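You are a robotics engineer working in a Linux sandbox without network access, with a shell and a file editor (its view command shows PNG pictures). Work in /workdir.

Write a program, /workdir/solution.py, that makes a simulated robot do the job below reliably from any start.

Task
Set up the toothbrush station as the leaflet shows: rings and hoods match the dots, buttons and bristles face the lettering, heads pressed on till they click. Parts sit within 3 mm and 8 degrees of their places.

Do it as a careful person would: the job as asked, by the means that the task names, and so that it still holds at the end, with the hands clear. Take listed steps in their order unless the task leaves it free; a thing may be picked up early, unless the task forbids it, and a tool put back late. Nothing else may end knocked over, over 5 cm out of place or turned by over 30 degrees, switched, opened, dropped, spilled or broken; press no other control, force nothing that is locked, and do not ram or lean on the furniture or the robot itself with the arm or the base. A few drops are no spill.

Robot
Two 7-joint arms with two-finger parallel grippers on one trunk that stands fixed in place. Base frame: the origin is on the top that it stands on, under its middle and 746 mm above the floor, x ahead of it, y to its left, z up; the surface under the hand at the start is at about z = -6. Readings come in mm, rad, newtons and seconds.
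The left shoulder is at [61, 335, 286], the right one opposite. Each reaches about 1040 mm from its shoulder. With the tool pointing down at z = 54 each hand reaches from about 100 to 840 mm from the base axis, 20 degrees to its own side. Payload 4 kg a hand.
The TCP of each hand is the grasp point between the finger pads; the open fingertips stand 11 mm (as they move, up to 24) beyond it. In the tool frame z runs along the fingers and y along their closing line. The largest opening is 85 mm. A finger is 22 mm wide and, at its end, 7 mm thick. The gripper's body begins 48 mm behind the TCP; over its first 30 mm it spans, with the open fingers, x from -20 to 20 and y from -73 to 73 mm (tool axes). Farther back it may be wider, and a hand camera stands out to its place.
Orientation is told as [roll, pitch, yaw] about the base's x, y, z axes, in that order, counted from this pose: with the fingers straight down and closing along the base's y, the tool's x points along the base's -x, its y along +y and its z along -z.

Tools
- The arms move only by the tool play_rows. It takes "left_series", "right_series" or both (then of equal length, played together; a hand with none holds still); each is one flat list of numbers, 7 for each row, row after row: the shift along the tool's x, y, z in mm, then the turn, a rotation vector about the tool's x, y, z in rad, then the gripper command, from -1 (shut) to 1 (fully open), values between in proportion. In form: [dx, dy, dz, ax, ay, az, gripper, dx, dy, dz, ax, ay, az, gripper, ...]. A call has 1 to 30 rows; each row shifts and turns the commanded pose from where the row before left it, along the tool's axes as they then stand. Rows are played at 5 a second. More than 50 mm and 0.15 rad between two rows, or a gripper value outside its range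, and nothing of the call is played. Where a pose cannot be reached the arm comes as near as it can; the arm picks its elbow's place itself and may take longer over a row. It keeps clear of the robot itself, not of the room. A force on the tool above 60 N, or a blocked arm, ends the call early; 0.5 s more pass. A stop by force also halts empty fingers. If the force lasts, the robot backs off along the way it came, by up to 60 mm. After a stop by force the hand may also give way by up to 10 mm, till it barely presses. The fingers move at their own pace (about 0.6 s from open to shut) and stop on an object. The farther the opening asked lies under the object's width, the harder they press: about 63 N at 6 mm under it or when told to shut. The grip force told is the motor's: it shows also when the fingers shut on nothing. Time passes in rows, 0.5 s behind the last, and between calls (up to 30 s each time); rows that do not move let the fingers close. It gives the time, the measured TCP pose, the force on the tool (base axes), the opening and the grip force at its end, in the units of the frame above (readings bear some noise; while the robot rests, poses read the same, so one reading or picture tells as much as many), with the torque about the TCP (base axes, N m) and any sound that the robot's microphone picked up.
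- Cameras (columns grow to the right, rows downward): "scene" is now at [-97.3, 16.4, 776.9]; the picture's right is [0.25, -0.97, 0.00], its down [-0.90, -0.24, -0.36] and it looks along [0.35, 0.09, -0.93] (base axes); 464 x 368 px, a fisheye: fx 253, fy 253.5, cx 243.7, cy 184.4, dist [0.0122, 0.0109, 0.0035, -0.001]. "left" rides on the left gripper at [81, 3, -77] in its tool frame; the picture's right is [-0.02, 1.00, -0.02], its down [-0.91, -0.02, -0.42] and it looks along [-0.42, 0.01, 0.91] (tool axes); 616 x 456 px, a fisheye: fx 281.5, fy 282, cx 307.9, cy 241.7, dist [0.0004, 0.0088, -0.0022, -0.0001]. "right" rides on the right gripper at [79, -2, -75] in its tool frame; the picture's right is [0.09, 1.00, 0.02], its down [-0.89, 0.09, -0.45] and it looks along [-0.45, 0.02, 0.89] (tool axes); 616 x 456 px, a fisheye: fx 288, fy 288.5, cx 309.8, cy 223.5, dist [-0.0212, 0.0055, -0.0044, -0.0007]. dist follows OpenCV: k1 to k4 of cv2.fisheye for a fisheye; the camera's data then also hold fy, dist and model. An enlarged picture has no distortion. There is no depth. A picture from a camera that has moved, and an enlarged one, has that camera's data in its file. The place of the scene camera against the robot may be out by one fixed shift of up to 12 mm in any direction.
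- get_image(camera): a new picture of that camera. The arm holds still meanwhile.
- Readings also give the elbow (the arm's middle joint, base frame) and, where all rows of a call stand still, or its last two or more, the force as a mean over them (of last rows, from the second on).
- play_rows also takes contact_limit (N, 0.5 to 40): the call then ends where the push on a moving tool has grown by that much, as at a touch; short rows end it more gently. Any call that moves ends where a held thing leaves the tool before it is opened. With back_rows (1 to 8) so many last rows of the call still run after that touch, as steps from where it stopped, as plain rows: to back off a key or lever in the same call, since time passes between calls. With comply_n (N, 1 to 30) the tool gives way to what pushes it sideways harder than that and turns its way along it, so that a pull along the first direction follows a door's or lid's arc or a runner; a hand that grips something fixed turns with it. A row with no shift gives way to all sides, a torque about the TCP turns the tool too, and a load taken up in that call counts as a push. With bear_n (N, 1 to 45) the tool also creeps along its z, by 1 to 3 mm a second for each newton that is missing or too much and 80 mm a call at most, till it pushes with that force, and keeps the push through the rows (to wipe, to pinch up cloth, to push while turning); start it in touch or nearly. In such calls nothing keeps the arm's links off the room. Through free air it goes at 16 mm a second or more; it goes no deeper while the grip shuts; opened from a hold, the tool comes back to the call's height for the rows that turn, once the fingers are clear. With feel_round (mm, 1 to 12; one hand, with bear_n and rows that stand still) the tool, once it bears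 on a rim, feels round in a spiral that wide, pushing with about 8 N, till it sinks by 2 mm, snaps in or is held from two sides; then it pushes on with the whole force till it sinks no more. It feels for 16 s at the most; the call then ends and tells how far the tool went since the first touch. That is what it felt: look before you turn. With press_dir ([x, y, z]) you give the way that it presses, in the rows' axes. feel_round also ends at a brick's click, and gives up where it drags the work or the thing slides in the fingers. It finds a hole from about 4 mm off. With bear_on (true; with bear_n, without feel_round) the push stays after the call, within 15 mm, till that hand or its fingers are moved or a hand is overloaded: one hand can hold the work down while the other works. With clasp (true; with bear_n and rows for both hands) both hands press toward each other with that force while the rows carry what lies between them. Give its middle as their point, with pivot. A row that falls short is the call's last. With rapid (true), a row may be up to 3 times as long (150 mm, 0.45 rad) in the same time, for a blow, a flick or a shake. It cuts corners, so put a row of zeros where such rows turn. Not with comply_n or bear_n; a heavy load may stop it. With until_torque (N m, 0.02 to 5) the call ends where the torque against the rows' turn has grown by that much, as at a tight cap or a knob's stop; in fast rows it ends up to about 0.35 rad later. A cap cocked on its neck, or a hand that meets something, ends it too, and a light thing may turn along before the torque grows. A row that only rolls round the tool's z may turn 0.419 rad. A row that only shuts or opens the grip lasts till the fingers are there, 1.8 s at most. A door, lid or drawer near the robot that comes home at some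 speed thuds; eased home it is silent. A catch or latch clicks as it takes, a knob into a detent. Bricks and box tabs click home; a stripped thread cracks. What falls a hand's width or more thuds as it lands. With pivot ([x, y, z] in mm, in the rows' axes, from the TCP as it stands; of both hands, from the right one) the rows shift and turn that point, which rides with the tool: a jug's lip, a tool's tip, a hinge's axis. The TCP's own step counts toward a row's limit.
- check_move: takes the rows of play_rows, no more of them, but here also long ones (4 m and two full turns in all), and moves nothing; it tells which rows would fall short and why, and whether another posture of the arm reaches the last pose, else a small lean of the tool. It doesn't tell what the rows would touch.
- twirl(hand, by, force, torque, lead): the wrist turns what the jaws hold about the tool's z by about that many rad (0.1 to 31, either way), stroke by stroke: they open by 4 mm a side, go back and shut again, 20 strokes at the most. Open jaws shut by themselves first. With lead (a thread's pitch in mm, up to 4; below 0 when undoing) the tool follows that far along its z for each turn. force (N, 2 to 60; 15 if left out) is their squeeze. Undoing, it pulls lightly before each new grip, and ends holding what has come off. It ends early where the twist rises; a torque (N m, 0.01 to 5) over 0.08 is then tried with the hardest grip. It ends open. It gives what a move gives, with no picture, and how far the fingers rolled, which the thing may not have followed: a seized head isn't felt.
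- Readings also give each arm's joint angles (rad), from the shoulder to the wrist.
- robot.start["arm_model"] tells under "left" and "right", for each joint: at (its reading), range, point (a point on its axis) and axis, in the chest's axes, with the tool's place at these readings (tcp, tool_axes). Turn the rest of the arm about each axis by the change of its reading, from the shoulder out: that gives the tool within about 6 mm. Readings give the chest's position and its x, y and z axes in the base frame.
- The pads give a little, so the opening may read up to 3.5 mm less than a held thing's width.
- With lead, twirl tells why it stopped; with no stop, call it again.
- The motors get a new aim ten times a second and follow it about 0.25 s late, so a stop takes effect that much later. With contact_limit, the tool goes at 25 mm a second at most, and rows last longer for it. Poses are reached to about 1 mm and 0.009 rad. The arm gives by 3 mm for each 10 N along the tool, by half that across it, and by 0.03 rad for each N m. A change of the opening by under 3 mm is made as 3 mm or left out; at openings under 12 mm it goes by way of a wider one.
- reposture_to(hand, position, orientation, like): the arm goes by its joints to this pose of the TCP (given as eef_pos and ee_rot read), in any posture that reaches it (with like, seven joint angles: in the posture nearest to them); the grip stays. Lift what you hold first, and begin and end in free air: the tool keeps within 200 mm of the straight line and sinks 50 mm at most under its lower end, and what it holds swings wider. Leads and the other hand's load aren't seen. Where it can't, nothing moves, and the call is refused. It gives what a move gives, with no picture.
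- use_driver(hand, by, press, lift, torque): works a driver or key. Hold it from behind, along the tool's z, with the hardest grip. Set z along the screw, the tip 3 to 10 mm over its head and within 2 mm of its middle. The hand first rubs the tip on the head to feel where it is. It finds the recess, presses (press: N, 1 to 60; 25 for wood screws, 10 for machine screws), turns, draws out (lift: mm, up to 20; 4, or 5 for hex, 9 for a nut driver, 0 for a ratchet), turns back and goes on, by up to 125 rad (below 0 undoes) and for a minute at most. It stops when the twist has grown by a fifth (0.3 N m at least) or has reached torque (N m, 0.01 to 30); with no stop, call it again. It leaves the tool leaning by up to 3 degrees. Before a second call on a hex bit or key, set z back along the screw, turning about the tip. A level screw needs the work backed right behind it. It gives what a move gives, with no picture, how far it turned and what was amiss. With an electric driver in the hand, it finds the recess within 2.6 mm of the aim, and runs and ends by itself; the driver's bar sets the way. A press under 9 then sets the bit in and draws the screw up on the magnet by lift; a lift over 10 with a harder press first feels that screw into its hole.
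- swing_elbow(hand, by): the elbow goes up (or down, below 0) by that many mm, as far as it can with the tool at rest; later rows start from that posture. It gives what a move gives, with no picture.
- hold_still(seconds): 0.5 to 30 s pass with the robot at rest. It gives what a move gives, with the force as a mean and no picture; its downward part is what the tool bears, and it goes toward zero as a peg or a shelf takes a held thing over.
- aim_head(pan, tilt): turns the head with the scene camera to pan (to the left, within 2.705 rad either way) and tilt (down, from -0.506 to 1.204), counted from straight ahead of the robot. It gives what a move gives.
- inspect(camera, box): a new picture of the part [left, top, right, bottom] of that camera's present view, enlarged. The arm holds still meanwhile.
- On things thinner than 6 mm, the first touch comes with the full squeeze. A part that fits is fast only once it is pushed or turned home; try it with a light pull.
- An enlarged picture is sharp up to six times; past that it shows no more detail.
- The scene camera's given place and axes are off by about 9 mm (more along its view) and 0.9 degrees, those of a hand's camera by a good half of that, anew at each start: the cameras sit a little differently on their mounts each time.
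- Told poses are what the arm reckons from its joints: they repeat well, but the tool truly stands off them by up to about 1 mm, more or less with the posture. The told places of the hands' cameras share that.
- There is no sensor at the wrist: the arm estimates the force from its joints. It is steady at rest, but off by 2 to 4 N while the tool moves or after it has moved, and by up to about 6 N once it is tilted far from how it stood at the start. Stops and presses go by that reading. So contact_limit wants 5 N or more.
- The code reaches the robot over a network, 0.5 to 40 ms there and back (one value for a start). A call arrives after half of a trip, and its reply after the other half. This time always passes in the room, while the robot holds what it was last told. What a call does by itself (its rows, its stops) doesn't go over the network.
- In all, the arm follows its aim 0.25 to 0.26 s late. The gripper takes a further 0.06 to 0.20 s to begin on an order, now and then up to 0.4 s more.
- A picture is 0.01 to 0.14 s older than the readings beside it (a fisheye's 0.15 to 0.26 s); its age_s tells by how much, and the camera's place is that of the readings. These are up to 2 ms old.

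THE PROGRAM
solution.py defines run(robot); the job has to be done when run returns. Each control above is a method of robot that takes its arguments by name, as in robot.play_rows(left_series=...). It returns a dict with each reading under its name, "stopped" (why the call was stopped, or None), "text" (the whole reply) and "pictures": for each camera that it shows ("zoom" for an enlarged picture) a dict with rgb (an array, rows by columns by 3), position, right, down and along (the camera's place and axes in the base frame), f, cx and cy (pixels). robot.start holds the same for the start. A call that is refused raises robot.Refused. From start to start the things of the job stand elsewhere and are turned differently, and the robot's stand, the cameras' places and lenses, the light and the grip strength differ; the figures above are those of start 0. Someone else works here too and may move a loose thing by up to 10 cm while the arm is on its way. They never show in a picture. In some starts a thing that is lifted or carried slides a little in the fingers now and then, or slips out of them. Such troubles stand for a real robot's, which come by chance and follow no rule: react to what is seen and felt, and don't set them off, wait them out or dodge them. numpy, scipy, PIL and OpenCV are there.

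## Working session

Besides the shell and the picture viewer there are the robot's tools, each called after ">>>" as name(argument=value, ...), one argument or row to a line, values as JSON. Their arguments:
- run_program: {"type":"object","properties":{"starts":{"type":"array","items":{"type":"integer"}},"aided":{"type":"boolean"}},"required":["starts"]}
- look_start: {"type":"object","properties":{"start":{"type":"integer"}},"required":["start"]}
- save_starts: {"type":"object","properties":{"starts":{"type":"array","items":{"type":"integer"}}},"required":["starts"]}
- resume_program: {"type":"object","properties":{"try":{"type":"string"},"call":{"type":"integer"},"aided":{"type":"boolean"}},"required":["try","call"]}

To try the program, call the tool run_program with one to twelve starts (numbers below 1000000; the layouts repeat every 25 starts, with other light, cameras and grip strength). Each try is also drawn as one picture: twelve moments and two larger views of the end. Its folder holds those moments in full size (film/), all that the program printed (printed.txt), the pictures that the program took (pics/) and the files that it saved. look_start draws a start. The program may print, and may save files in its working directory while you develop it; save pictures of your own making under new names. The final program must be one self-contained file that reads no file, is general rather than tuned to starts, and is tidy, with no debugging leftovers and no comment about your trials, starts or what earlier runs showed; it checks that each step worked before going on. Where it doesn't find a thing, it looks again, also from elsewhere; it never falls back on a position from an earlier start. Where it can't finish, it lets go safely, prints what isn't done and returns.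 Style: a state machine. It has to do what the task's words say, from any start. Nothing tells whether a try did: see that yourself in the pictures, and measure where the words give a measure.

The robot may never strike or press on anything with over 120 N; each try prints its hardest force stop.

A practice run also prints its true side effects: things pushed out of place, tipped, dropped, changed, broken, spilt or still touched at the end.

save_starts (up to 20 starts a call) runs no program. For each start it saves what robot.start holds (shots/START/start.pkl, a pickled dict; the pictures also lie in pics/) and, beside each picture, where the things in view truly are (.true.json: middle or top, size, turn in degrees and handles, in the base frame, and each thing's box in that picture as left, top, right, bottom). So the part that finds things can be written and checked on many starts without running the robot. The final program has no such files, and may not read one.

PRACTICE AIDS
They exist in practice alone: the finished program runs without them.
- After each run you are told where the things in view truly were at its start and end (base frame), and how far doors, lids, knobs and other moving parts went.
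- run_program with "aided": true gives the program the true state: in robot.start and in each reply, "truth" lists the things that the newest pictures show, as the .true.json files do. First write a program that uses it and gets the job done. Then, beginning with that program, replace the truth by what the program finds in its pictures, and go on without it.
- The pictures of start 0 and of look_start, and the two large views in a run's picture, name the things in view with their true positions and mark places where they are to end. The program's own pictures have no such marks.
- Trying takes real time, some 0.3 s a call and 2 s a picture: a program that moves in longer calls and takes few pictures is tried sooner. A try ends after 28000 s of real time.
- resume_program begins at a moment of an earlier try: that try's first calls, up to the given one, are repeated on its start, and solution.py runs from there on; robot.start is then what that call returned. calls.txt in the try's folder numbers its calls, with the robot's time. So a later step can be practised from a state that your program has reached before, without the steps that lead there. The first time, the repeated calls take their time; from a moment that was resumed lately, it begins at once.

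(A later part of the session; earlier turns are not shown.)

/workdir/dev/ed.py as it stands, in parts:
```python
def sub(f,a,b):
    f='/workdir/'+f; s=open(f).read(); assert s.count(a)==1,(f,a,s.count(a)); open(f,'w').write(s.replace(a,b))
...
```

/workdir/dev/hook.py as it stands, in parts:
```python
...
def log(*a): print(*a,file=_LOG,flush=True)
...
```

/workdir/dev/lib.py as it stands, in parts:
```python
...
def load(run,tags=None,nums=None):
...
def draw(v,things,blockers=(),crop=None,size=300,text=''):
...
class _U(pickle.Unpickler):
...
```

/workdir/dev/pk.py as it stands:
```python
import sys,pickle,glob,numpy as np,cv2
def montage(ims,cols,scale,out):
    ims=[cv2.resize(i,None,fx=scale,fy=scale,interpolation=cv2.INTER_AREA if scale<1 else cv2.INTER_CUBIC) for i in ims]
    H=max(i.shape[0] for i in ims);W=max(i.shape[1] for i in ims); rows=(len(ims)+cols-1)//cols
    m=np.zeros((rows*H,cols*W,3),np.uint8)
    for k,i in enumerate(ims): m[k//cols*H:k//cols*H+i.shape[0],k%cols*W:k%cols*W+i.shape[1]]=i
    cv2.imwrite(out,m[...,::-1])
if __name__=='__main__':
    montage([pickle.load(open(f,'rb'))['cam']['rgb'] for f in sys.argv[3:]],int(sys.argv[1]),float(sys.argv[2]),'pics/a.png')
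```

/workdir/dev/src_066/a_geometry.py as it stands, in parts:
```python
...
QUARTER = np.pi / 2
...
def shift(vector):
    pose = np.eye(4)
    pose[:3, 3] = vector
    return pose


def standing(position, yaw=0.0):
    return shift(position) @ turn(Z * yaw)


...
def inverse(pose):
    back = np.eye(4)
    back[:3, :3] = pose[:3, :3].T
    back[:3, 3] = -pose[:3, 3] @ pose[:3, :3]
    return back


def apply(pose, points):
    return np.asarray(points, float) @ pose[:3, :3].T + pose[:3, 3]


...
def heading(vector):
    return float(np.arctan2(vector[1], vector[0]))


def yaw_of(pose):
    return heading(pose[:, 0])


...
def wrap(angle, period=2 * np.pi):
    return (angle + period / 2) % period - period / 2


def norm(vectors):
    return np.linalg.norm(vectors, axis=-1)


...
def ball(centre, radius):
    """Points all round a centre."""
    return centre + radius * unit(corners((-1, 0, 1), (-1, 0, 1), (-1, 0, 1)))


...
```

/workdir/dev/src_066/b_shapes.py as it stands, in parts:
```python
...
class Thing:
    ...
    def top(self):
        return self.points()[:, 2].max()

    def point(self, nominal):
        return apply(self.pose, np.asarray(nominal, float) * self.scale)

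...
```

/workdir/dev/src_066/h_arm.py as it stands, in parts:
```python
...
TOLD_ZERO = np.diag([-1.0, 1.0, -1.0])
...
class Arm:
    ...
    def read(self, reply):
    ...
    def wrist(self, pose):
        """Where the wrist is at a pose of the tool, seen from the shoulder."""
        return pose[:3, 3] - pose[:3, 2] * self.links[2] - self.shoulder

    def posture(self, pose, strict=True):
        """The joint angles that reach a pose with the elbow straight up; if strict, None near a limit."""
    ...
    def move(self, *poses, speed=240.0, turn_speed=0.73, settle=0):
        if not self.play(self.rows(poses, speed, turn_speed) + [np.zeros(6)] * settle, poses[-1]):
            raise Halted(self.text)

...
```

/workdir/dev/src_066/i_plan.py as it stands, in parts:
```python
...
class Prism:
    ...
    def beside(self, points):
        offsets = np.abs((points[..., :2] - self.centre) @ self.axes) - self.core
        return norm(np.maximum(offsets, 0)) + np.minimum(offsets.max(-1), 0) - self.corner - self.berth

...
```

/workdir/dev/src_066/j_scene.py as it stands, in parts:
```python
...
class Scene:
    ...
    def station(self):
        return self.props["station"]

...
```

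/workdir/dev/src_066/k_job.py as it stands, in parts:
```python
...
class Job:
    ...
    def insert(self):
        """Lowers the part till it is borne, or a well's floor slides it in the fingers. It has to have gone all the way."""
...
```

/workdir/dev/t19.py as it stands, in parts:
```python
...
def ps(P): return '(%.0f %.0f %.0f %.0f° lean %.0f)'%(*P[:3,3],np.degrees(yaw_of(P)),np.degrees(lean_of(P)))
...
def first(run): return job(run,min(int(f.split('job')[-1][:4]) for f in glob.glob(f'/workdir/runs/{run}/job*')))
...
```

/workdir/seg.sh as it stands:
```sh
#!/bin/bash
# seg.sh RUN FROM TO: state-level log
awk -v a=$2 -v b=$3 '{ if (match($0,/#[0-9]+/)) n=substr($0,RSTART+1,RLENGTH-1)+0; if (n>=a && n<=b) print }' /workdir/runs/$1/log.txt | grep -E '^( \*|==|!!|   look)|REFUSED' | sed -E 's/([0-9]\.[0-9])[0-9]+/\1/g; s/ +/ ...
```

>>> run_program(
  starts=[115,116,117,118,119,122],
)

```text
start 115: the program ran to its end; ended at 1213 s after 798 calls; force stops 0; side effects: none; picture: runs/066_start115/film.png
truly, at the start (base frame, mm): toothbrush handle middle [178.0, 348.0, 81.0], turned 81.0 degrees; red ring middle [468.0, -133.0, -3.0], turned -47.0 degrees; red hood middle [602.0, -413.0, 8.0], turned 123.0 degrees; toothbrush handle middle [194.0, 294.0, 82.0], turned -176.0 degrees; yellow ring middle [531.0, -247.0, -3.0], turned -107.0 degrees; yellow hood middle [274.0, -395.0, 8.0], turned -91.0 degrees; toothbrush handle middle [210.0, 239.0, 83.0], turned -42.0 degrees; green ring middle [293.0, -547.0, -3.0], turned 152.0 degrees; green hood middle [214.0, -25.0, 8.0], turned -106.0 degrees; toothbrush handle middle [226.0, 185.0, 81.0], turned 15.0 degrees; blue ring middle [511.0, -203.0, -3.0], turned -132.0 degrees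; blue hood middle [234.0, -261.0, 8.0], turned -122.0 degrees; rinsing beaker middle [445.0, 362.0, 33.0], turned -139.0 degrees; rinsing beaker middle [360.0, 334.0, 33.0], turned -156.0 degrees; floss tray middle [544.0, -403.0, 10.0], turned 110.0 degrees; sand timer middle [323.0, 272.0, 29.0], turned -128.0 degrees
truly, at the end (base frame, mm): toothbrush handle middle [355.0, -4.0, 87.0], turned -78.0 degrees; red ring middle [355.0, -4.0, 140.0], turned 40.0 degrees; red hood middle [351.0, -4.0, 212.0], turned -78.0 degrees; toothbrush handle middle [367.0, -53.0, 87.0], turned -78.0 degrees; yellow ring middle [367.0, -53.0, 140.0], turned -63.0 degrees; yellow hood middle [363.0, -54.0, 212.0], turned -78.0 degrees; toothbrush handle middle [376.0, -104.0, 87.0], turned -79.0 degrees; green ring middle [376.0, -103.0, 140.0], turned -91.0 degrees; green hood middle [371.0, -104.0, 212.0], turned -78.0 degrees; toothbrush handle middle [387.0, -153.0, 87.0], turned -78.0 degrees; blue ring middle [387.0, -153.0, 140.0], turned -174.0 degrees; blue hood middle [382.0, -153.0, 212.0], turned -78.0 degrees; rinsing beaker middle [315.0, 50.0, 45.0], turned 168.0 degrees; rinsing beaker middle [373.0, -218.0, 45.0], turned 141.0 degrees; floss tray middle [301.0, -62.0, 22.0], turned -78.0 degrees; sand timer middle [322.0, -163.0, 42.0], turned 163.0 degrees
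The toothbrush station is set up.

start 116: the program ran to its end; ended at 1844 s after 1229 calls; force stops 0; side effects: none; picture: runs/066_start116/film.png
truly, at the start (base frame, mm): toothbrush handle middle [311.0, 570.0, 81.0], turned 20.0 degrees; red ring middle [260.0, -106.0, 14.0], turned 87.0 degrees; red hood middle [491.0, -217.0, 13.0], turned -15.0 degrees; toothbrush handle middle [302.0, 517.0, 81.0], turned -1.0 degrees; yellow ring middle [182.0, -156.0, 14.0], turned -164.0 degrees; yellow hood middle [192.0, -329.0, 13.0], turned -129.0 degrees; toothbrush handle middle [294.0, 465.0, 81.0], turned -131.0 degrees; green ring middle [157.0, -51.0, 4.0], turned -83.0 degrees; green hood middle [242.0, 173.0, 13.0], turned 145.0 degrees; toothbrush handle middle [286.0, 413.0, 81.0], turned -127.0 degrees; blue ring middle [343.0, -323.0, 4.0], turned 93.0 degrees; blue hood middle [384.0, -67.0, 13.0], turned 133.0 degrees; rinsing beaker middle [664.0, 349.0, 36.0], turned 23.0 degrees; rinsing beaker middle [530.0, 635.0, 36.0], turned 95.0 degrees; floss tray middle [362.0, -222.0, 16.0], turned -119.0 degrees; sand timer middle [482.0, 375.0, 34.0], turned -18.0 degrees
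truly, at the end (base frame, mm): toothbrush handle middle [367.0, 73.0, 87.0], turned -96.0 degrees; red ring middle [381.0, 215.0, 136.0], turned -147.0 degrees; red hood middle [378.0, 216.0, 204.0], turned 84.0 degrees; toothbrush handle middle [381.0, 215.0, 87.0], turned -97.0 degrees; yellow ring middle [376.0, 169.0, 136.0], turned 84.0 degrees; yellow hood middle [372.0, 168.0, 204.0], turned 84.0 degrees; toothbrush handle middle [371.0, 120.0, 87.0], turned -95.0 degrees; green ring middle [371.0, 120.0, 136.0], turned -147.0 degrees; green hood middle [367.0, 121.0, 204.0], turned 84.0 degrees; toothbrush handle middle [376.0, 168.0, 87.0], turned -97.0 degrees; blue ring middle [367.0, 74.0, 136.0], turned 147.0 degrees; blue hood middle [363.0, 73.0, 204.0], turned 84.0 degrees; rinsing beaker middle [361.0, 274.0, 48.0], turned -61.0 degrees; rinsing beaker middle [334.0, 20.0, 48.0], turned 14.0 degrees; floss tray middle [317.0, 178.0, 27.0], turned -96.0 degrees; sand timer middle [306.0, 83.0, 45.0], turned -69.0 degrees
The toothbrush station is set up.

start 117: the program ran to its end; ended at 1268 s after 852 calls; force stops 0; side effects: none; picture: runs/066_start117/film.png
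truly, at the start (base frame, mm): toothbrush handle middle [261.0, 379.0, 79.0], turned -75.0 degrees; red ring middle [135.0, -391.0, -1.0], turned -36.0 degrees; red hood middle [154.0, -264.0, 9.0], turned 48.0 degrees; toothbrush handle middle [248.0, 327.0, 79.0], turned 174.0 degrees; yellow ring middle [406.0, -191.0, -1.0], turned -137.0 degrees; yellow hood middle [199.0, -101.0, 9.0], turned 90.0 degrees; toothbrush handle middle [235.0, 274.0, 79.0], turned 154.0 degrees; green ring middle [364.0, -239.0, 9.0], turned 140.0 degrees; green hood middle [225.0, -29.0, 9.0], turned -76.0 degrees; toothbrush handle middle [222.0, 222.0, 80.0], turned -136.0 degrees; blue ring middle [58.0, -188.0, -1.0], turned -133.0 degrees; blue hood middle [407.0, -379.0, 9.0], turned -68.0 degrees; rinsing beaker middle [448.0, 448.0, 33.0], turned 85.0 degrees; rinsing beaker middle [565.0, 320.0, 33.0], turned -128.0 degrees; floss tray middle [511.0, -358.0, 12.0], turned 35.0 degrees; sand timer middle [406.0, 365.0, 30.0], turned 96.0 degrees
truly, at the end (base frame, mm): toothbrush handle middle [371.0, -61.0, 85.0], turned -99.0 degrees; red ring middle [394.0, 83.0, 135.0], turned 154.0 degrees; red hood middle [390.0, 83.0, 204.0], turned -99.0 degrees; toothbrush handle middle [394.0, 83.0, 85.0], turned -99.0 degrees; yellow ring middle [385.0, 36.0, 135.0], turned -147.0 degrees; yellow hood middle [381.0, 36.0, 204.0], turned 81.0 degrees; toothbrush handle middle [385.0, 36.0, 85.0], turned -98.0 degrees; green ring middle [377.0, -13.0, 135.0], turned 146.0 degrees; green hood middle [373.0, -12.0, 204.0], turned -99.0 degrees; toothbrush handle middle [377.0, -13.0, 85.0], turned -100.0 degrees; blue ring middle [370.0, -60.0, 135.0], turned 68.0 degrees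; blue hood middle [367.0, -60.0, 204.0], turned 81.0 degrees; rinsing beaker middle [376.0, 144.0, 45.0], turned 47.0 degrees; rinsing beaker middle [335.0, -113.0, 45.0], turned 178.0 degrees; floss tray middle [324.0, 49.0, 23.0], turned -100.0 degrees; sand timer middle [309.0, -47.0, 42.0], turned 42.0 degrees
The toothbrush station is set up.

start 118: the program ran to its end; ended at 1501 s after 953 calls; force stops 0; side effects: none; picture: runs/066_start118/film.png
truly, at the start (base frame, mm): toothbrush handle middle [103.0, 214.0, 76.0], turned -92.0 degrees; red ring middle [385.0, -83.0, -1.0], turned 9.0 degrees; red hood middle [434.0, -491.0, 3.0], turned -21.0 degrees; toothbrush handle middle [104.0, 161.0, 76.0], turned 105.0 degrees; yellow ring middle [274.0, -393.0, 8.0], turned -174.0 degrees; yellow hood middle [482.0, -461.0, 8.0], turned -17.0 degrees; toothbrush handle middle [105.0, 108.0, 78.0], turned 168.0 degrees; green ring middle [217.0, -594.0, -1.0], turned 129.0 degrees; green hood middle [169.0, -215.0, 8.0], turned -178.0 degrees; toothbrush handle middle [106.0, 55.0, 76.0], turned -120.0 degrees; blue ring middle [298.0, -561.0, -1.0], turned 98.0 degrees; blue hood middle [166.0, -386.0, 8.0], turned 48.0 degrees; rinsing beaker middle [330.0, 134.0, 31.0], turned -158.0 degrees; rinsing beaker middle [166.0, -103.0, 31.0], turned -9.0 degrees; floss tray middle [496.0, -377.0, 10.0], turned 20.0 degrees; sand timer middle [159.0, 294.0, 28.0], turned -151.0 degrees
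truly, at the end (base frame, mm): toothbrush handle middle [306.0, -88.0, 82.0], turned -84.0 degrees; red ring middle [301.0, -41.0, 131.0], turned 50.0 degrees; red hood middle [298.0, -41.0, 199.0], turned 95.0 degrees; toothbrush handle middle [302.0, -42.0, 82.0], turned -85.0 degrees; yellow ring middle [306.0, -88.0, 131.0], turned -51.0 degrees; yellow hood middle [302.0, -88.0, 198.0], turned 96.0 degrees; toothbrush handle middle [311.0, -136.0, 82.0], turned -85.0 degrees; green ring middle [310.0, -136.0, 131.0], turned -105.0 degrees; green hood middle [307.0, -137.0, 199.0], turned 95.0 degrees; toothbrush handle middle [315.0, -182.0, 82.0], turned -84.0 degrees; blue ring middle [315.0, -182.0, 131.0], turned -138.0 degrees; blue hood middle [311.0, -183.0, 199.0], turned 95.0 degrees; rinsing beaker middle [271.0, 13.0, 43.0], turned 177.0 degrees; rinsing beaker middle [294.0, -242.0, 43.0], turned -4.0 degrees; floss tray middle [245.0, -89.0, 22.0], turned 95.0 degrees; sand timer middle [254.0, -186.0, 40.0], turned -85.0 degrees
The toothbrush station is set up.

start 119: the program ran to its end; ended at 1570 s after 975 calls; force stops 0; side effects: none; picture: runs/066_start119/film.png
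truly, at the start (base frame, mm): toothbrush handle middle [221.0, 339.0, 84.0], turned 32.0 degrees; red ring middle [404.0, -151.0, 2.0], turned 127.0 degrees; red hood middle [509.0, -447.0, 12.0], turned 39.0 degrees; toothbrush handle middle [237.0, 288.0, 80.0], turned -129.0 degrees; yellow ring middle [83.0, -241.0, 2.0], turned -173.0 degrees; yellow hood middle [504.0, -393.0, 12.0], turned -67.0 degrees; toothbrush handle middle [254.0, 238.0, 80.0], turned -69.0 degrees; green ring middle [90.0, -431.0, 2.0], turned 85.0 degrees; green hood middle [196.0, -137.0, 12.0], turned 5.0 degrees; toothbrush handle middle [270.0, 187.0, 80.0], turned 137.0 degrees; blue ring middle [263.0, -397.0, 12.0], turned -56.0 degrees; blue hood middle [146.0, -390.0, 12.0], turned -162.0 degrees; rinsing beaker middle [376.0, 260.0, 35.0], turned 93.0 degrees; rinsing beaker middle [66.0, 185.0, 35.0], turned 100.0 degrees; floss tray middle [443.0, -357.0, 14.0], turned 109.0 degrees; sand timer middle [152.0, 158.0, 32.0], turned 145.0 degrees
truly, at the end (base frame, mm): toothbrush handle middle [322.0, -49.0, 86.0], turned -83.0 degrees; red ring middle [322.0, -49.0, 135.0], turned 133.0 degrees; red hood middle [318.0, -50.0, 202.0], turned 96.0 degrees; toothbrush handle middle [327.0, -96.0, 86.0], turned -83.0 degrees; yellow ring middle [328.0, -96.0, 135.0], turned 42.0 degrees; yellow hood middle [324.0, -96.0, 202.0], turned 96.0 degrees; toothbrush handle middle [333.0, -144.0, 86.0], turned -86.0 degrees; green ring middle [333.0, -143.0, 135.0], turned 93.0 degrees; green hood middle [329.0, -145.0, 202.0], turned -84.0 degrees; toothbrush handle middle [339.0, -191.0, 86.0], turned -84.0 degrees; blue ring middle [338.0, -191.0, 135.0], turned 23.0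 degrees; blue hood middle [335.0, -191.0, 202.0], turned 96.0 degrees; rinsing beaker middle [319.0, -249.0, 46.0], turned -36.0 degrees; rinsing beaker middle [290.0, 4.0, 46.0], turned -76.0 degrees; floss tray middle [266.0, -97.0, 25.0], turned -83.0 degrees; sand timer middle [277.0, -195.0, 43.0], turned -119.0 degrees
The toothbrush station is set up.

start 122: the program ran to its end; ended at 2035 s after 1131 calls; force stops 0; side effects: none; picture: runs/066_start122/film.png
truly, at the start (base frame, mm): toothbrush handle middle [180.0, 648.0, 82.0], turned -137.0 degrees; red ring middle [166.0, -74.0, 8.0], turned -158.0 degrees; red hood middle [132.0, 65.0, 8.0], turned 84.0 degrees; toothbrush handle middle [217.0, 605.0, 82.0], turned 28.0 degrees; yellow ring middle [383.0, -240.0, -2.0], turned -168.0 degrees; yellow hood middle [430.0, -216.0, 8.0], turned 161.0 degrees; toothbrush handle middle [255.0, 561.0, 82.0], turned -108.0 degrees; green ring middle [604.0, -94.0, -2.0], turned 65.0 degrees; green hood middle [116.0, 221.0, 8.0], turned 135.0 degrees; toothbrush handle middle [292.0, 517.0, 82.0], turned 103.0 degrees; blue ring middle [420.0, 48.0, -2.0], turned -49.0 degrees; blue hood middle [380.0, 96.0, 8.0], turned -31.0 degrees; rinsing beaker middle [13.0, 648.0, 34.0], turned 137.0 degrees; rinsing beaker middle [-1.0, 523.0, 34.0], turned -128.0 degrees; floss tray middle [399.0, -69.0, 11.0], turned -104.0 degrees; sand timer middle [114.0, 268.0, 30.0], turned 173.0 degrees
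truly, at the end (base frame, mm): toothbrush handle middle [290.0, 298.0, 88.0], turned -84.0 degrees; red ring middle [290.0, 298.0, 141.0], turned -136.0 degrees; red hood middle [286.0, 296.0, 214.0], turned 96.0 degrees; toothbrush handle middle [296.0, 247.0, 88.0], turned -87.0 degrees; yellow ring middle [296.0, 248.0, 141.0], turned 124.0 degrees; yellow hood middle [290.0, 246.0, 214.0], turned 96.0 degrees; toothbrush handle middle [306.0, 146.0, 88.0], turned -83.0 degrees; green ring middle [302.0, 196.0, 141.0], turned 86.0 degrees; green hood middle [298.0, 196.0, 214.0], turned -84.0 degrees; toothbrush handle middle [302.0, 196.0, 88.0], turned -83.0 degrees; blue ring middle [306.0, 146.0, 141.0], turned -84.0 degrees; blue hood middle [302.0, 145.0, 214.0], turned -84.0 degrees; rinsing beaker middle [285.0, 83.0, 46.0], turned -20.0 degrees; rinsing beaker middle [256.0, 356.0, 46.0], turned 133.0 degrees; floss tray middle [230.0, 245.0, 23.0], turned 96.0 degrees; sand timer middle [241.0, 141.0, 43.0], turned -93.0 degrees
The toothbrush station is set up.
```

```bash
cd /workdir; python rep.py 066 1200
```

```text
## 066_start115
wall 1347 cpu 151
## 066_start116
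approach>SEARCH#684; found head (303 -83 9 | -109/0); approach>SEARCH#701; found head (293 -135 9 | -95/0); approach>SEARCH#720; found head (263 -167 9 | -89/0); approach>SEARCH#800; found head (266 -205 9 | -79/0); DET#848 head r18; BAD head[-1 -0 -0] 8/0; BAD head[-0 -0 0] 9/0; BAD head[-0 -0 0] 10/0; BAD head[-1 -0 0] 9/0; BAD head[-0 -0 0] 8/0; wall 2098 cpu 204
## 066_start117
REFUSED reposture_to it found no way there; nothing movedx4; wall 1386 cpu 152
## 066_start118
approach>SEARCH#145; found tray (591 -366 -6 | 19/0)
SLIP carry#438; found handle (334 112 -5 | -143/0); DET#850 red hood r22
SLIP carry#882; found red hood (450 -100 4 | -1/90); DET#900 red hood l31; wall 1584 cpu 191
## 066_start119
approach>SEARCH#199; found beaker (10 244 -2 | 0/0); EXC examine #390 Halted ['the left upper arm leant on something, up to 86 N', 'hardest press of base, trunk or arm so far: 83 N', ; == #496 handle WRENCH left cost 19 tilt 0 0 w 25 32 grasp [ 3 0 134] (222 337 3 | 8/0) cpu 1; DET#799 head r20; wall 1609 cpu 178
## 066_start122
insert>AIM#150; BAD tray[0 1 9 ] -8/0; BAD tray[-1 1 12] -1/9; BAD tray[-1 -2 12] -9/0; grasp>SEARCH#212; found tray (228 249 9 | 95/3); BAD tray[-1 2 13] -8/1; BAD tray[ 0 -0 9 ] -0/10; DET#656 red ring r20; DET#772 head r18; DET#824 head r17
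SLIP lift#856; found head (430 -75 1 | -83/92); DET#875 head r38; DET#893 head r25
SLIP carry#905; verify>SEARCH#909; found head (462 -91 1 | 10/92); DET#924 head r36
SLIP carry#934; found head (452 -32 1 | 3/92); DET#950 head r38; DET#968 head r25; insert>AIM#1090; wall 2165 cpu 379
```

```bash
cd /workdir && grep -E "^   #(38[3-9]|39[0-5]) " runs/066_start119/log.txt | cut -c1-420; grep -h "EXC" runs/066_start119/log.txt | cut -c1-500; grep -l "leant" runs/0[3-6]*/log.txt; grep -h "leant" runs/05[7-9]*/log.txt runs/06*/log.txt | cut -c1-60,150-330 | head; sed -n '/^class Arm/,/def arc/p' src/h_arm.py
```

```text
   #383 646.8 play 3  l [267.8, 385.9, 297.9] [0.003, -0.152, -0.974] F [0.0, -1.9, 2.5] Tz 0.09 o 85.3 0.1 q [-0.5, -0.2, 0.0, 2.1, -0.2, 1.3, -1.6]   
   #385 647.5 play 1  l [267.8, 385.9, 330.2] [0.005, -0.15, -0.974] F [0.4, -1.1, 1.1] Tz -0.06 o 85.3 0.1 q [-0.5, -0.3, 0.0, 2.0, -0.2, 1.4, -1.7]   
   #386 650.1 repo 0  l [189.0, 378.6, 330.3] [0.002, -0.152, -0.187] F [-0.3, 0.1, 2.5] Tz 0.01 o 85.3 0.2 q [-0.6, -0.5, 0.0, 2.1, -0.1, 1.4, -2.3]   
   #387 651.3 play 3  l [189.1, 378.7, 298.1] [0.002, -0.15, -0.188] F [0.8, 0.3, 1.9] Tz 0.03 o 85.3 0.0 q [-0.6, -0.5, 0.0, 2.2, -0.1, 1.3, -2.3]   
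   #389 652.0 play 1  l [189.1, 378.6, 330.7] [0.003, -0.152, -0.188] F [0.8, -0.1, 1.7] Tz -0.15 o 85.3 0.1 q [-0.6, -0.5, -0.0, 2.1, -0.1, 1.4, -2.3]   
   #390 664.5 repo 0  l [148.0, 229.5, 328.5] [-0.051, -0.118, -0.068] F [-0.1, -0.5, -0.1] Tz -0.1 o 85.3 0.1 q [1.0, -0.5, 0.0, 2.1, 0.1, 1.4, 2.2] stopped (left hand): the arm was blocked; the commanded pose is now the measured one ['the left upper arm leant on something, up to 86 N', 'hardest press of base, trunk or arm so far: 83 N', 'stops so far: 1', 'stopped (left hand): the arm was blocked; the commanded pos
   #391 666.7 play 1  l [148.5, 230.1, 330.6] [-0.051, -0.115, -0.068] F [0.1, -0.1, -0.2] Tz -0.25 o 36.7 0.0 q [1.0, -0.5, 0.0, 2.1, 0.1, 1.4, 2.2]  ['the left upper arm leant on something, up to 16 N', 'hardest press of base, trunk or arm so far: 83 N', 'stops so far: 1'] 
   #392 672.2 repo 0  l [226.0, 331.9, 330.5] [0.0, -0.501, 2.117] F [-0.5, 0.3, 1.0] Tz -0.01 o 36.7 0.2 q [0.5, -0.1, -0.0, 2.0, 0.3, 1.7, 0.5]  ['the left upper arm leant on something, up to 6 N', 'hardest press of base, trunk or arm so far: 83 N', 'stops so far: 1'] 
   #393 673.7 play 5  l [226.0, 332.0, 202.5] [0.0, -0.501, 2.116] F [-0.2, 1.5, 2.2] Tz 0.02 o 36.7 0.1 q [0.5, 0.1, -0.0, 2.2, 0.3, 1.2, 0.4]  ['hardest press of base, trunk or arm so far: 83 N', 'stops so far: 1'] 
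   #395 675.0 play 3  l [223.9, 331.6, 188.1] [0.0, -0.499, 2.079] F [-0.8, 1.9, 2.7] Tz 0.06 o 36.7 0.0 q [0.5, 0.2, -0.0, 2.3, 0.3, 1.1, 0.4]  ['hardest press of base, trunk or arm so far: 83 N', 'stops so far: 1'] 
!! EXC examine #390 Halted ['the left upper arm leant on something, up to 86 N', 'hardest press of base, trunk or arm so far: 83 N', 'stops so far: 1', 'stopped (left hand): the arm was blocked; the commanded pose is now the measured one']
runs/038_start10/log.txt
runs/047_start23/log.txt
runs/053_start48/log.txt
runs/053_start73/log.txt
runs/066_start119/log.txt
   #390 664.5 repo 0  l [148.0, 229.5, 328.5] [-0.051, -0.11 stopped (left hand): the arm was blocked; the commanded pose is now the measured one ['the left upper arm leant on something, up to 86 N', 'hardest press of base, trunk or arm so f
!! EXC examine #390 Halted ['the left upper arm leant on som', 'stopped (left hand): the arm was blocked; the commanded pose is now the measured one']
   #391 666.7 play 1  l [148.5, 230.1, 330.6] [-0.051, -0.11  ['the left upper arm leant on something, up to 16 N', 'hardest press of base, trunk or arm so far: 83 N', 'stops so far: 1'] 
   #392 672.2 repo 0  l [226.0, 331.9, 330.5] [0.0, -0.501, the left upper arm leant on something, up to 6 N', 'hardest press of base, trunk or arm so far: 83 N', 'stops so far: 1'] 
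class Arm:
    """One arm with its hand camera. aim is the commanded pose of the tool, pose the measured one."""

    def __init__(self, robot, name):
        self.robot = robot
        self.name = name
        model = robot.start["arm_model"][name]
        axes, points = np.array(model["axis"]), np.array(model["point"])
        self.shoulder = np.array(robot.start["chest position"]) + (*points[0, :2], points[1, 2])
        self.side = np.sign(self.shoulder[1])
        links = np.diff([points[1], points[3], points[5], model["tcp"]], axis=0)
        self.links = norm(links)
        self.senses = np.sign([axes[0, 2], 1, 1, 1, axes[4] @ links[1], 1, axes[6] @ links[2]])
        self.asked = FULL_OPENING
        self.clicks = 0
        self.failed = []  # the poses at which grips went wrong
        self.walls = []
        picture = robot.start["pictures"][name]
        self.camera = Camera(name, picture)
        self.read(robot.start)
        self.aim = self.pose
        self.mount = inverse(self.pose) @ told_pose(picture)

    def read(self, reply):
        self.pose = shift(reply[f"{self.name}_eef_pos"] + self.camera.bias)
        self.pose[:3, :3] = Rotation.from_euler("xyz", reply[f"{self.name}_ee_rot"]).as_matrix() @ TOLD_ZERO
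        self.force = np.array(reply.get(f"{self.name}_mean force", reply[f"{self.name}_ft_force"]))
        self.opening = reply[f"{self.name}_opening"]
        self.squeeze = reply[f"{self.name}_gripper_force"]
        self.joints = np.array(reply[f"{self.name}_joint angles"]) * self.senses
        self.text = reply["text"]
        self.clicks += any(sound in self.text.partition("heard:")[2] for sound in ("snap", "click"))

    def wrist(self, pose):
        """Where the wrist is at a pose of the tool, seen from the shoulder."""
        return pose[:3, 3] - pose[:3, 2] * self.links[2] - self.shoulder

    def posture(self, pose, strict=True):
        """The joint angles that reach a pose with the elbow straight up; if strict, None near a limit."""
        wrist = self.wrist(pose)
        upper, fore, _ = self.links
        span, pan = np.clip(norm(wrist), upper - fore + 1, upper + fore - 1), heading(wrist)
        lift = np.arccos(unit(wrist)[2]) - np.arccos((upper ** 2 + span ** 2 - fore ** 2) / (2 * upper * span))
        bend = np.arccos((span ** 2 - upper ** 2 - fore ** 2) / (2 * upper * fore))
        rest = inverse(turn(Z * pan) @ turn(Y * (lift + bend))) @ pose @ turn(Z * np.pi)
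        twist, nod, roll = heading(rest[:, 2]), lean_of(rest), np.arctan2(rest[2, 1], -rest[2, 0])
        elbow = self.shoulder[:2] + upper * np.sin(lift) * unit(wrist[:2])
        at_mast = self.side * wrist[1] < -275 and abs(pan) > 1.42 or norm(elbow - (-100, 0)) < 90
        within = (norm(wrist[:2]) > 90 and not at_mast and abs(pan) < 2.6 and 0.35 < bend < 2.49 and abs(twist) < 2.2
                  and 0.15 < nod < 1.95 and abs(roll) < 2.95)
        return np.array([pan, lift, 0.0, bend, twist, nod, roll]) if within or not strict else None

    def reached(self, posture):
        """The tool's pose at these joint angles."""
        pan, lift, swivel, bend, twist, nod, roll = posture
        upper, fore, tool = (Z * length for length in self.links)
        return (standing(self.shoulder, pan) @ turn(Y * lift) @ standing(upper, swivel) @ turn(Y * bend)
                @ standing(fore, twist) @ turn(Y * nod) @ standing(tool, roll + np.pi))

    def overhead(self, pose):
        """The pose at travel height above this one, leaning less if the wrist needs that; None out of reach."""
        pose = at_height(pose, TRAVEL_Z)
        for share in (0, 0.15, 0.3):
            option = pose @ turn(np.cross(pose[2, :3], Z) * share)
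            if self.posture(option) is not None:
                return option
        return None

    def arc(self, goal, least=0):
```

```bash
cd /workdir/dev && grep -h "leant" ../runs/038_start10/log.txt | head -2 | cut -c1-260; cat > t81.py <<'E'
from t19 import *
import re
for d in sorted(glob.glob('/workdir/runs/05[79]_*')+glob.glob('/workdir/runs/06[36]_*')):
    r=d.split('/')[-1]; j=first(r); sc=j.scene; best=[]
    for l in open(d+'/log.txt'):
        m=re.match(r'   #(\d+) .*? ([lr]) \[.* q (\[[^\]]*\])',l)
        if m:
            a=j.arms[m[2]=='r']; q=np.array(eval(m[3]))*a.senses
            e=a.shoulder+a.links[0]*np.array([np.sin(q[1])*np.cos(q[0]),np.sin(q[1])*np.sin(q[0]),np.cos(q[1])])
            best.append((round(float(sc.walls[1].beside(e))),int(m[1]),m[2],e.round().tolist()))
    print(r,'shoulder-left wall',round(float(sc.walls[1].beside(j.arms[0].shoulder))),sorted(best)[0], sum(b[0]<70 for b in best))
E
python t81.py
```

```text
   #1220 1923.0 play 20  l [439.7, 629.8, 330.4] [0.08, 0.014, 2.037] F [-0.2, -0.5, 1.2] Tz 0.02 o 85.3 0.2 q [-0.7, 0.5, 0.0, 1.2, -0.0, 1.6, 1.8] stopped in row 11 (left hand): the arm was blocked (forearm on something outside); the commanded pose is now th
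!! EXC search #1220 Halted ['the left forearm leant on something, up to 47 N', 'hardest press of base, trunk or arm so far: 37 N', 'stops so far: 2, the hardest at 60 N', 'stopped in row 11 (left hand): the arm was blocked (forearm on something outside); the c
057_start148 shoulder-left wall 1122 (767, 107, 'l', [418.0, 219.0, 477.0]) 0
057_start38 shoulder-left wall 513 (340, 397, 'l', [256.0, 464.0, 633.0]) 0
057_start45 shoulder-left wall 316 (100, 357, 'l', [206.0, 558.0, 608.0]) 0
057_start46 shoulder-left wall 443 (322, 154, 'l', [64.0, 455.0, 688.0]) 0
057_start86 shoulder-left wall 322 (121, 355, 'l', [26.0, 529.0, 655.0]) 0
057_start87 shoulder-left wall 389 (227, 155, 'l', [169.0, 500.0, 655.0]) 0
059_start100 shoulder-left wall 358 (124, 269, 'l', [114.0, 561.0, 633.0]) 0
059_start101 shoulder-left wall 218 (106, 538, 'l', [-42.0, 458.0, 673.0]) 0
059_start102 shoulder-left wall 300 (195, 263, 'l', [-42.0, 458.0, 673.0]) 0
059_start103 shoulder-left wall 310 (148, 875, 'l', [48.0, 493.0, 673.0]) 0
059_start104 shoulder-left wall 264 (114, 285, 'l', [97.0, 490.0, 674.0]) 0
059_start105 shoulder-left wall 342 (72, 349, 'l', [25.0, 599.0, 608.0]) 0
063_start106 shoulder-left wall 307 (146, 257, 'l', [113.0, 485.0, 673.0]) 0
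063_start107 shoulder-left wall 261 (63, 307, 'l', [66.0, 532.0, 655.0]) 3
063_start108 shoulder-left wall 329 (183, 586, 'l', [349.0, 488.0, 547.0]) 0
063_start109 shoulder-left wall 325 (186, 223, 'l', [-94.0, 460.0, 655.0]) 0
063_start110 shoulder-left wall 289 (165, 356, 'l', [64.0, 454.0, 688.0]) 0
063_start114 shoulder-left wall 353 (81, 352, 'l', [25.0, 599.0, 608.0]) 0
066_start115 shoulder-left wall 201 (39, 341, 'l', [48.0, 493.0, 673.0]) 6
066_start116 shoulder-left wall 542 (326, 187, 'l', [309.0, 501.0, 579.0]) 0
066_start117 shoulder-left wall 387 (187, 440, 'l', [66.0, 532.0, 655.0]) 0
066_start118 shoulder-left wall 202 (39, 303, 'l', [32.0, 491.0, 673.0]) 6
066_start119 shoulder-left wall 197 (5, 275, 'l', [-13.0, 518.0, 655.0]) 17
066_start122 shoulder-left wall 543 (341, 298, 'l', [34.0, 530.0, 655.0]) 0
```

```bash
cd /workdir/dev && cat > t82.py <<'E'
from t19 import *
import re
for r in ('066_start119','066_start118','066_start115'):
    j=first(r); sc=j.scene; a=j.arms[0]; out=[]; prev=None
    T=standing((*sc.top.centre,0),yaw_of(sc.station.pose)+wrap(heading(sc.top.axes[:,0])-yaw_of(sc.station.pose),QUARTER))
    el=lambda q:a.shoulder+a.links[0]*np.array([np.sin(q[1])*np.cos(q[0]),np.sin(q[1])*np.sin(q[0]),np.cos(q[1])])
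    for l in open(f'/workdir/runs/{r}/log.txt'):
        m=re.match(r'   #(\d+) .*? l (\[[^\]]*\]) (\[[^\]]*\])',l)
        if m:
            P=shift(eval(m[2])); P[:3,:3]=Rotation.from_euler('xyz',eval(m[3])).as_matrix()@TOLD_ZERO
            q=a.posture(P,strict=False)
            if prev is not None:
                E=np.array([el(x) for x in np.linspace(prev,q,15)]); D=sc.walls[1].beside(E); i=D.argmin()
                if D[i]<45 and i>0: out.append('#%s %.0f %s'%(m[1],D[i],apply(inverse(T),E[i]).round().astype(int)))
            prev=q
    print(r,ps(T),'; '.join(out))
E
python t82.py; python - <<'E'
import cv2,glob
f=sorted(glob.glob('/workdir/runs/066_start119/film/*'))
a=cv2.imread('/workdir/runs/066_start119/film.png'); print(a.shape,[x.split('/')[-1] for x in f])
h=a.shape[0]; b=a[int(h*0.6):]; cv2.imwrite('/tmp/a.png',cv2.resize(b,(1100,int(1100*b.shape[0]/b.shape[1]))))
E
```

```text
066_start119 (349 -125 0 -86° lean 0) #275 13 [-657 -327  658]; #278 12 [-658 -326  658]; #390 8 [-662 -365  647]
066_start118 (348 -113 0 -85° lean 0) #303 32 [-638 -263  670]; #306 30 [-640 -263  669]; #347 38 [-632 -237  673]
066_start115 (409 -75 0 -78° lean 0) #271 42 [-628 -275  675]; #274 41 [-629 -275  674]; #341 28 [-642 -231  668]; #344 27 [-643 -230  668]
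(1000, 1280, 3) ['00_0s.png', '01_47s.png', '02_97s.png', '03_150s.png', '04_253s.png', '05_367s.png', '06_518s.png', '07_711s.png', '08_974s.png', '09_1146s.png', '10_1345s.png', '11_1570s.png']
```

View /tmp/a.png

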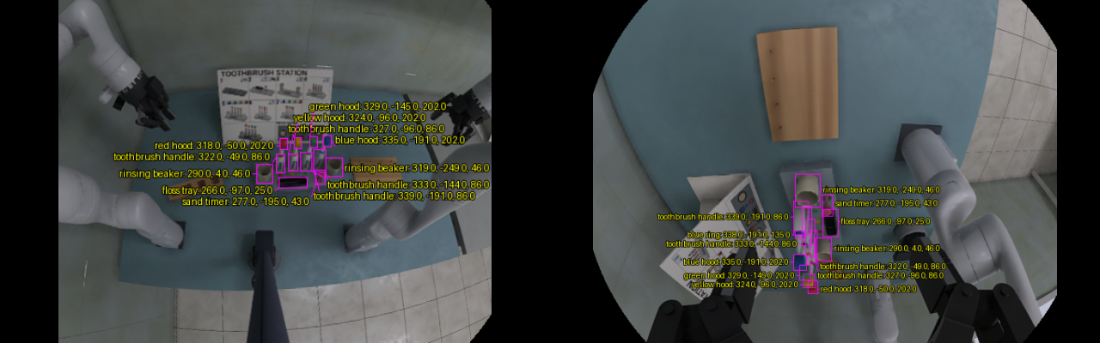

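```bash
cd /workdir && python - <<'E'
import sys; sys.path.insert(0,'dev')
from ed import *
sub('src/h_arm.py','''        within = (norm(wrist[:2]) > 90 and not at_mast and abs(pan) < 2.6 and 0.35 < bend < 2.49 and abs(twist) < 2.2
                  and 0.15 < nod < 1.95 and abs(roll) < 2.95)''','''        widest = min(max(pan, -QUARTER), QUARTER)  # where the elbow stands out most on its way round
        outmost = self.shoulder[:2] + upper * np.sin(lift) * np.array([np.cos(widest), np.sin(widest)])
        within = (norm(wrist[:2]) > 90 and not at_mast and abs(pan) < 2.6 and 0.35 < bend < 2.49 and abs(twist) < 2.2
                  and 0.15 < nod < 1.95 and abs(roll) < 2.95 and all(wall.beside(outmost) > 50 for wall in self.walls))''')
sub('src/h_arm.py','if strict, None near a limit."""','if strict, None near a limit or a wall."""')
E
./seg.sh 066_start116 680 1130 150 | grep -E "^(==|!!)|press|aim head|inspect head|insert head" | sed 's/cpu.*//; s/cost.*grasp \[[^]]*\]//; s/lean 0.0°//' | cut -c1-120 | grep -v "insert head" | head -70
```

```text
== #699 head right  (303.7 -83.0 9.4 | -109.6° ) 
== #716 head right  (303.7 -83.0 9.4 | -109.6° ) 
== #735 head right  (303.7 -83.0 9.4 | -109.6° ) 
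#749 #750  * aim head foot [ 0.2 -0.0 0.1] rot [ 0.0 0.0 -0.2] [0.8 0.8] goal [-0.5 0.1 -0. ]
 * press head [ 0.2 -0.1 -0.6] RELEASE clicks 1
== #768 head right  (293.2 -135.9 9.4 | -95.2° ) 
#780 #781  * aim head foot [ 0.2 0.0 -0.1] rot [ 0.0 0.4 -0.0] [0.8 0.8] goal [-0.7 -0.1 -0. ]
 * press head [-0.4 -0.3 -0.5] RELEASE clicks 1
== #798 head right  (272.2 -198.7 9.6 | -78.6° ) 
== #815 head right  (263.1 -167.0 9.5 | -89.3° ) 
#829 #830  * aim head foot [-0.0 0.1 -0.1] rot [ 0.0 0.5 -0.4] [0.8 0.8] goal [-0.9 -0.3 0.0]
 * press head [-0.5 0.2 -0.4] RELEASE clicks 1
== #848 head DETOUR !! right  (266.5 -205.5 9.4 | -79.3° ) 
#860 #861  * aim head foot [ 0.1 0.1 -0.1 ] rot [-0.2 0.2 -0.1] [0.8 0.8] goal [0. 0. 0.]
== #866 head left  (171.4 78.6 -0.6 | -149.5° lean 0.2°) 
#881 #882  * aim head foot [ 0.3 0.0 -0.1] rot [-0.2 1.0 -0.1] [0.8 0.7] goal [-0.2 -0.4 -0.0]
 * press head [-0.7 -0.2 0.0] RELEASE clicks 1
#902 #906  * inspect head OK [-0.6 0.1 0. ] -0.6°  [0.8 0.9] 
 * inspect head OK [-1.1 0.0 0. ] 0.6°  [0.8 0.9] 
 * inspect head BAD !! [-1.3 -0.3 -0.1] 8.3° lean 0.4° [0.8 0.9] 
 * inspect head OK [-1.7 -0.4 0. ] -0.1°  [0.9 0.9 ] 
== #906 head left  (376.2 168.6 140.8 | -87.8° lean 0.4°) 
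 * press head [ 1.3 0.1 -23.5] RELEASE clicks 0
#948 #952  * inspect head BAD !! [-0.9 -0.3 0.0] 9.3° lean 0.4° [0.8 0.9] 
== #952 head left  (376.0 168.9 141.0 | -86.8° lean 0.4°) 
 * press head [ 0.5 0.1 -23.4 ] RELEASE clicks 0
#994 #998  * inspect head BAD !! [-0.9 -0.4 0.1] 10.0° lean 0.4° [0.8 0.9] 
== #998 head left  (375.9 169.1 141.1 | -86.1° lean 0.4°) 
 * press head [ 0.8 0.2 -23.1] RELEASE clicks 0
#1039 #1043  * inspect head BAD !! [-1.0 -0.4 0.0] 9.2° lean 0.4° [0.8 0.9] 
== #1043 head left  (376.0 169.2 141.0 | -86.9° lean 0.4°) 
 * press head [ 0.8 -0.0 -23.3] RELEASE clicks 0
#1085 #1089  * inspect head BAD !! [-0.9 -0.5 0.0] 8.3° lean 0.5° [0.7 0.9] 
== #1089 head left  (376.0 169.3 140.9 | -87.8° lean 0.5°) 
 * press head [ 0.9 -0.2 -23.3] RELEASE clicks 0
```

```bash
cd /workdir && ./seg.sh 066_start116 815 848 150 | grep -E "track"; ./seg.sh 066_start116 1089 1230 150 | grep -E "head" | cut -c1-100; grep -E "^   #(82[3-4]|83[1-9]|84[0-6]|91[2-7]) " runs/066_start116/log.txt | sed 's/ q \[.*//; s/play//' | cut -c1-130; cd dev; cat > t83.py <<'E'
exec(open('lib.py').read())
j=_U(open('../runs/066_start116/job0906_APPROACH.pkl','rb')).load(); sc=j.scene
H=[s.part for s in j.seats if s.kind=='head' and s.part]+[j.move.part]; p=j.move.part
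print([round(np.degrees(wrap(yaw_of(s.part.pose)-yaw_of(sc.station.pose))),1) for s in j.seats if s.kind=='handle'])
ims=[]
for v in load('066_start116',nums=[829,848,902,906]):
    ims.append(draw(v,H if v.number>900 else [],crop=ball(p.point((0,-4,62)),30),size=290,text=f'{v.number}'))
cv2.imwrite('/tmp/a.png',np.hstack(ims)[...,::-1])
E
python t83.py
```

```text
#819  * track head True [-0.2 -0.1 -0.0] -0.8° [0.8 0.5] 
#821  * track head True [0.0 0.0 0.0] -0.1° [0.9 0.6 ] 
#848  * track head True [-0.6 0.2 0.0] 0.4° [0.8 0.9] 
#1089  * inspect head BAD !! [-0.9 -0.5 0.0] 8.3° lean 0.5° [0.7 0.9] 
== #1089 head left cost 7.2 tilt 0.0 0.0 w 10.9 25 grasp [-0. 0. 73.0] (376.0 169.3 140.9 | -87.8° l
#1091  * track head True [-0.0 0.3 0.0] -6.2° [0.8 0.9] 
#1093  * track head True [ 0.0 -0.0 0.0] 0.2° [0.8 0.9] 
 * insert head [0.5 0.2 0.1] PRESS clicks 0
 * press head [ 0.9 -0.2 -23.3] RELEASE clicks 0
#1127  * track head True [-0.6 -0.3 0.0] 1.6° [0.8 0.9] 
#1131 #1135  * inspect head OK [-0.8 -0.4 0. ] 6.4° lean 0.0° [0.8 0.9] 
   #823 1301.8  7 {'contact_limit': 8} r [262.0, -167.0, 82.1] [0.002, -0.003, 3.14] F [0.9, -0.3, 1.8] Tz 0.14 o 18.2 0.1
   #824 1302.9  1  r [262.5, -166.9, 82.4] [0.002, -0.003, 3.14] F [-0.4, 0.2, 1.6] Tz 0.1 o 11.0 48.7
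   #831 1313.3  1  r [376.7, 168.9, 257.1] [-0.002, -0.007, 3.028] F [2.0, -0.8, 0.5] Tz 0.08 o 11.0 48.3
   #832 1315.6  11 {'contact_limit': 8} r [376.5, 169.2, 226.8] [0.0, -0.007, 3.028] F [2.5, -0.2, -1.0] Tz -0.04 o 11.0 49.1
   #833 1316.3  1  r [376.7, 168.6, 225.4] [0.0, -0.007, 3.028] F [2.4, 1.6, -0.1] Tz -0.09 o 11.0 49.1
   #834 1317.0  1  r [376.6, 168.7, 222.4] [0.0, -0.007, 3.028] F [2.8, 0.6, 1.5] Tz -0.01 o 11.0 48.8
   #835 1317.7  1  r [376.5, 168.7, 221.4] [0.0, -0.007, 3.028] F [2.8, 0.9, 2.2] Tz -0.02 o 11.0 48.7
   #836 1318.4  1  r [376.7, 169.0, 221.4] [-0.002, -0.007, 3.028] F [2.5, 0.4, 5.1] Tz -0.04 o 11.0 48.7
   #837 1319.1  1  r [376.9, 169.2, 221.3] [-0.003, -0.005, 3.028] F [2.1, 0.2, 6.7] Tz -0.04 o 11.0 49.1
   #838 1319.8  1  r [376.4, 169.1, 220.6] [-0.005, -0.003, 3.028] F [2.0, 0.0, 8.6] Tz -0.01 o 11.0 48.7
   #839 1320.6  1  r [376.8, 169.1, 220.4] [-0.007, -0.005, 3.028] F [1.8, 0.0, 10.4] Tz -0.01 o 11.0 48.9
   #840 1321.3  1  r [376.8, 169.4, 220.1] [-0.007, -0.004, 3.028] F [1.7, -0.2, 12.6] Tz 0.01 o 11.0 49.0
   #841 1322.0  1  r [376.9, 170.0, 219.6] [-0.009, -0.004, 3.028] F [0.7, -1.1, 15.9] Tz -0.01 o 11.0 48.8
   #842 1322.7  1  r [376.8, 169.7, 219.3] [-0.01, -0.002, 3.028] F [1.0, -0.7, 17.5] Tz -0.02 o 11.0 48.8
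   #843 1323.4  1  r [376.9, 170.1, 218.7] [-0.01, -0.002, 3.028] F [0.6, -1.8, 20.1] Tz 0.03 o 11.0 48.6
   #844 1324.1  1  r [376.7, 169.2, 212.8] [-0.005, -0.005, 3.028] F [1.1, -2.4, 13.6] Tz 0.1 o 11.0 48.9
   #845 1325.0  2  r [376.5, 168.6, 213.2] [0.0, -0.007, 3.028] F [1.7, -0.6, 2.4] Tz 0.04 o 11.0 48.7
   #846 1325.9  1  r [376.5, 168.5, 213.1] [-0.002, -0.007, 3.028] F [1.8, -0.5, 1.7] Tz 0.05 o 18.6 0.0
   #912 1423.9  7 {'contact_limit': 8} l [375.9, 168.8, 214.0] [-0.005, 0.007, 3.044] F [1.0, -0.9, 2.6] Tz 0.2 o 25.5 0.1
   #913 1425.0  1  l [376.0, 168.8, 214.2] [-0.003, 0.009, 3.044] F [1.0, -1.0, 3.1] Tz 0.2 o 11.0 48.9
   #914 1425.7  1  l [378.0, 167.9, 218.1] [-0.003, -0.002, 3.035] F [0.5, -1.3, -0.9] Tz -0.01 o 11.0 48.5
   #915 1426.9  3 {'contact_limit': 8} l [378.2, 168.3, 214.5] [-0.003, -0.002, 3.035] F [0.9, -1.5, 1.7] Tz 0.13 o 11.0 48.9
   #916 1427.6  1  l [378.4, 168.1, 214.4] [-0.003, -0.002, 3.035] F [0.3, -1.4, 5.9] Tz 0.13 o 11.0 48.6
   #917 1428.3  1  l [378.7, 167.8, 214.2] [-0.003, -0.002, 3.035] F [-0.3, -1.0, 10.3] Tz 0.14 o 11.0 48.6
[np.float64(0.2), np.float64(1.1), np.float64(0.1), np.float64(-0.4)]
```

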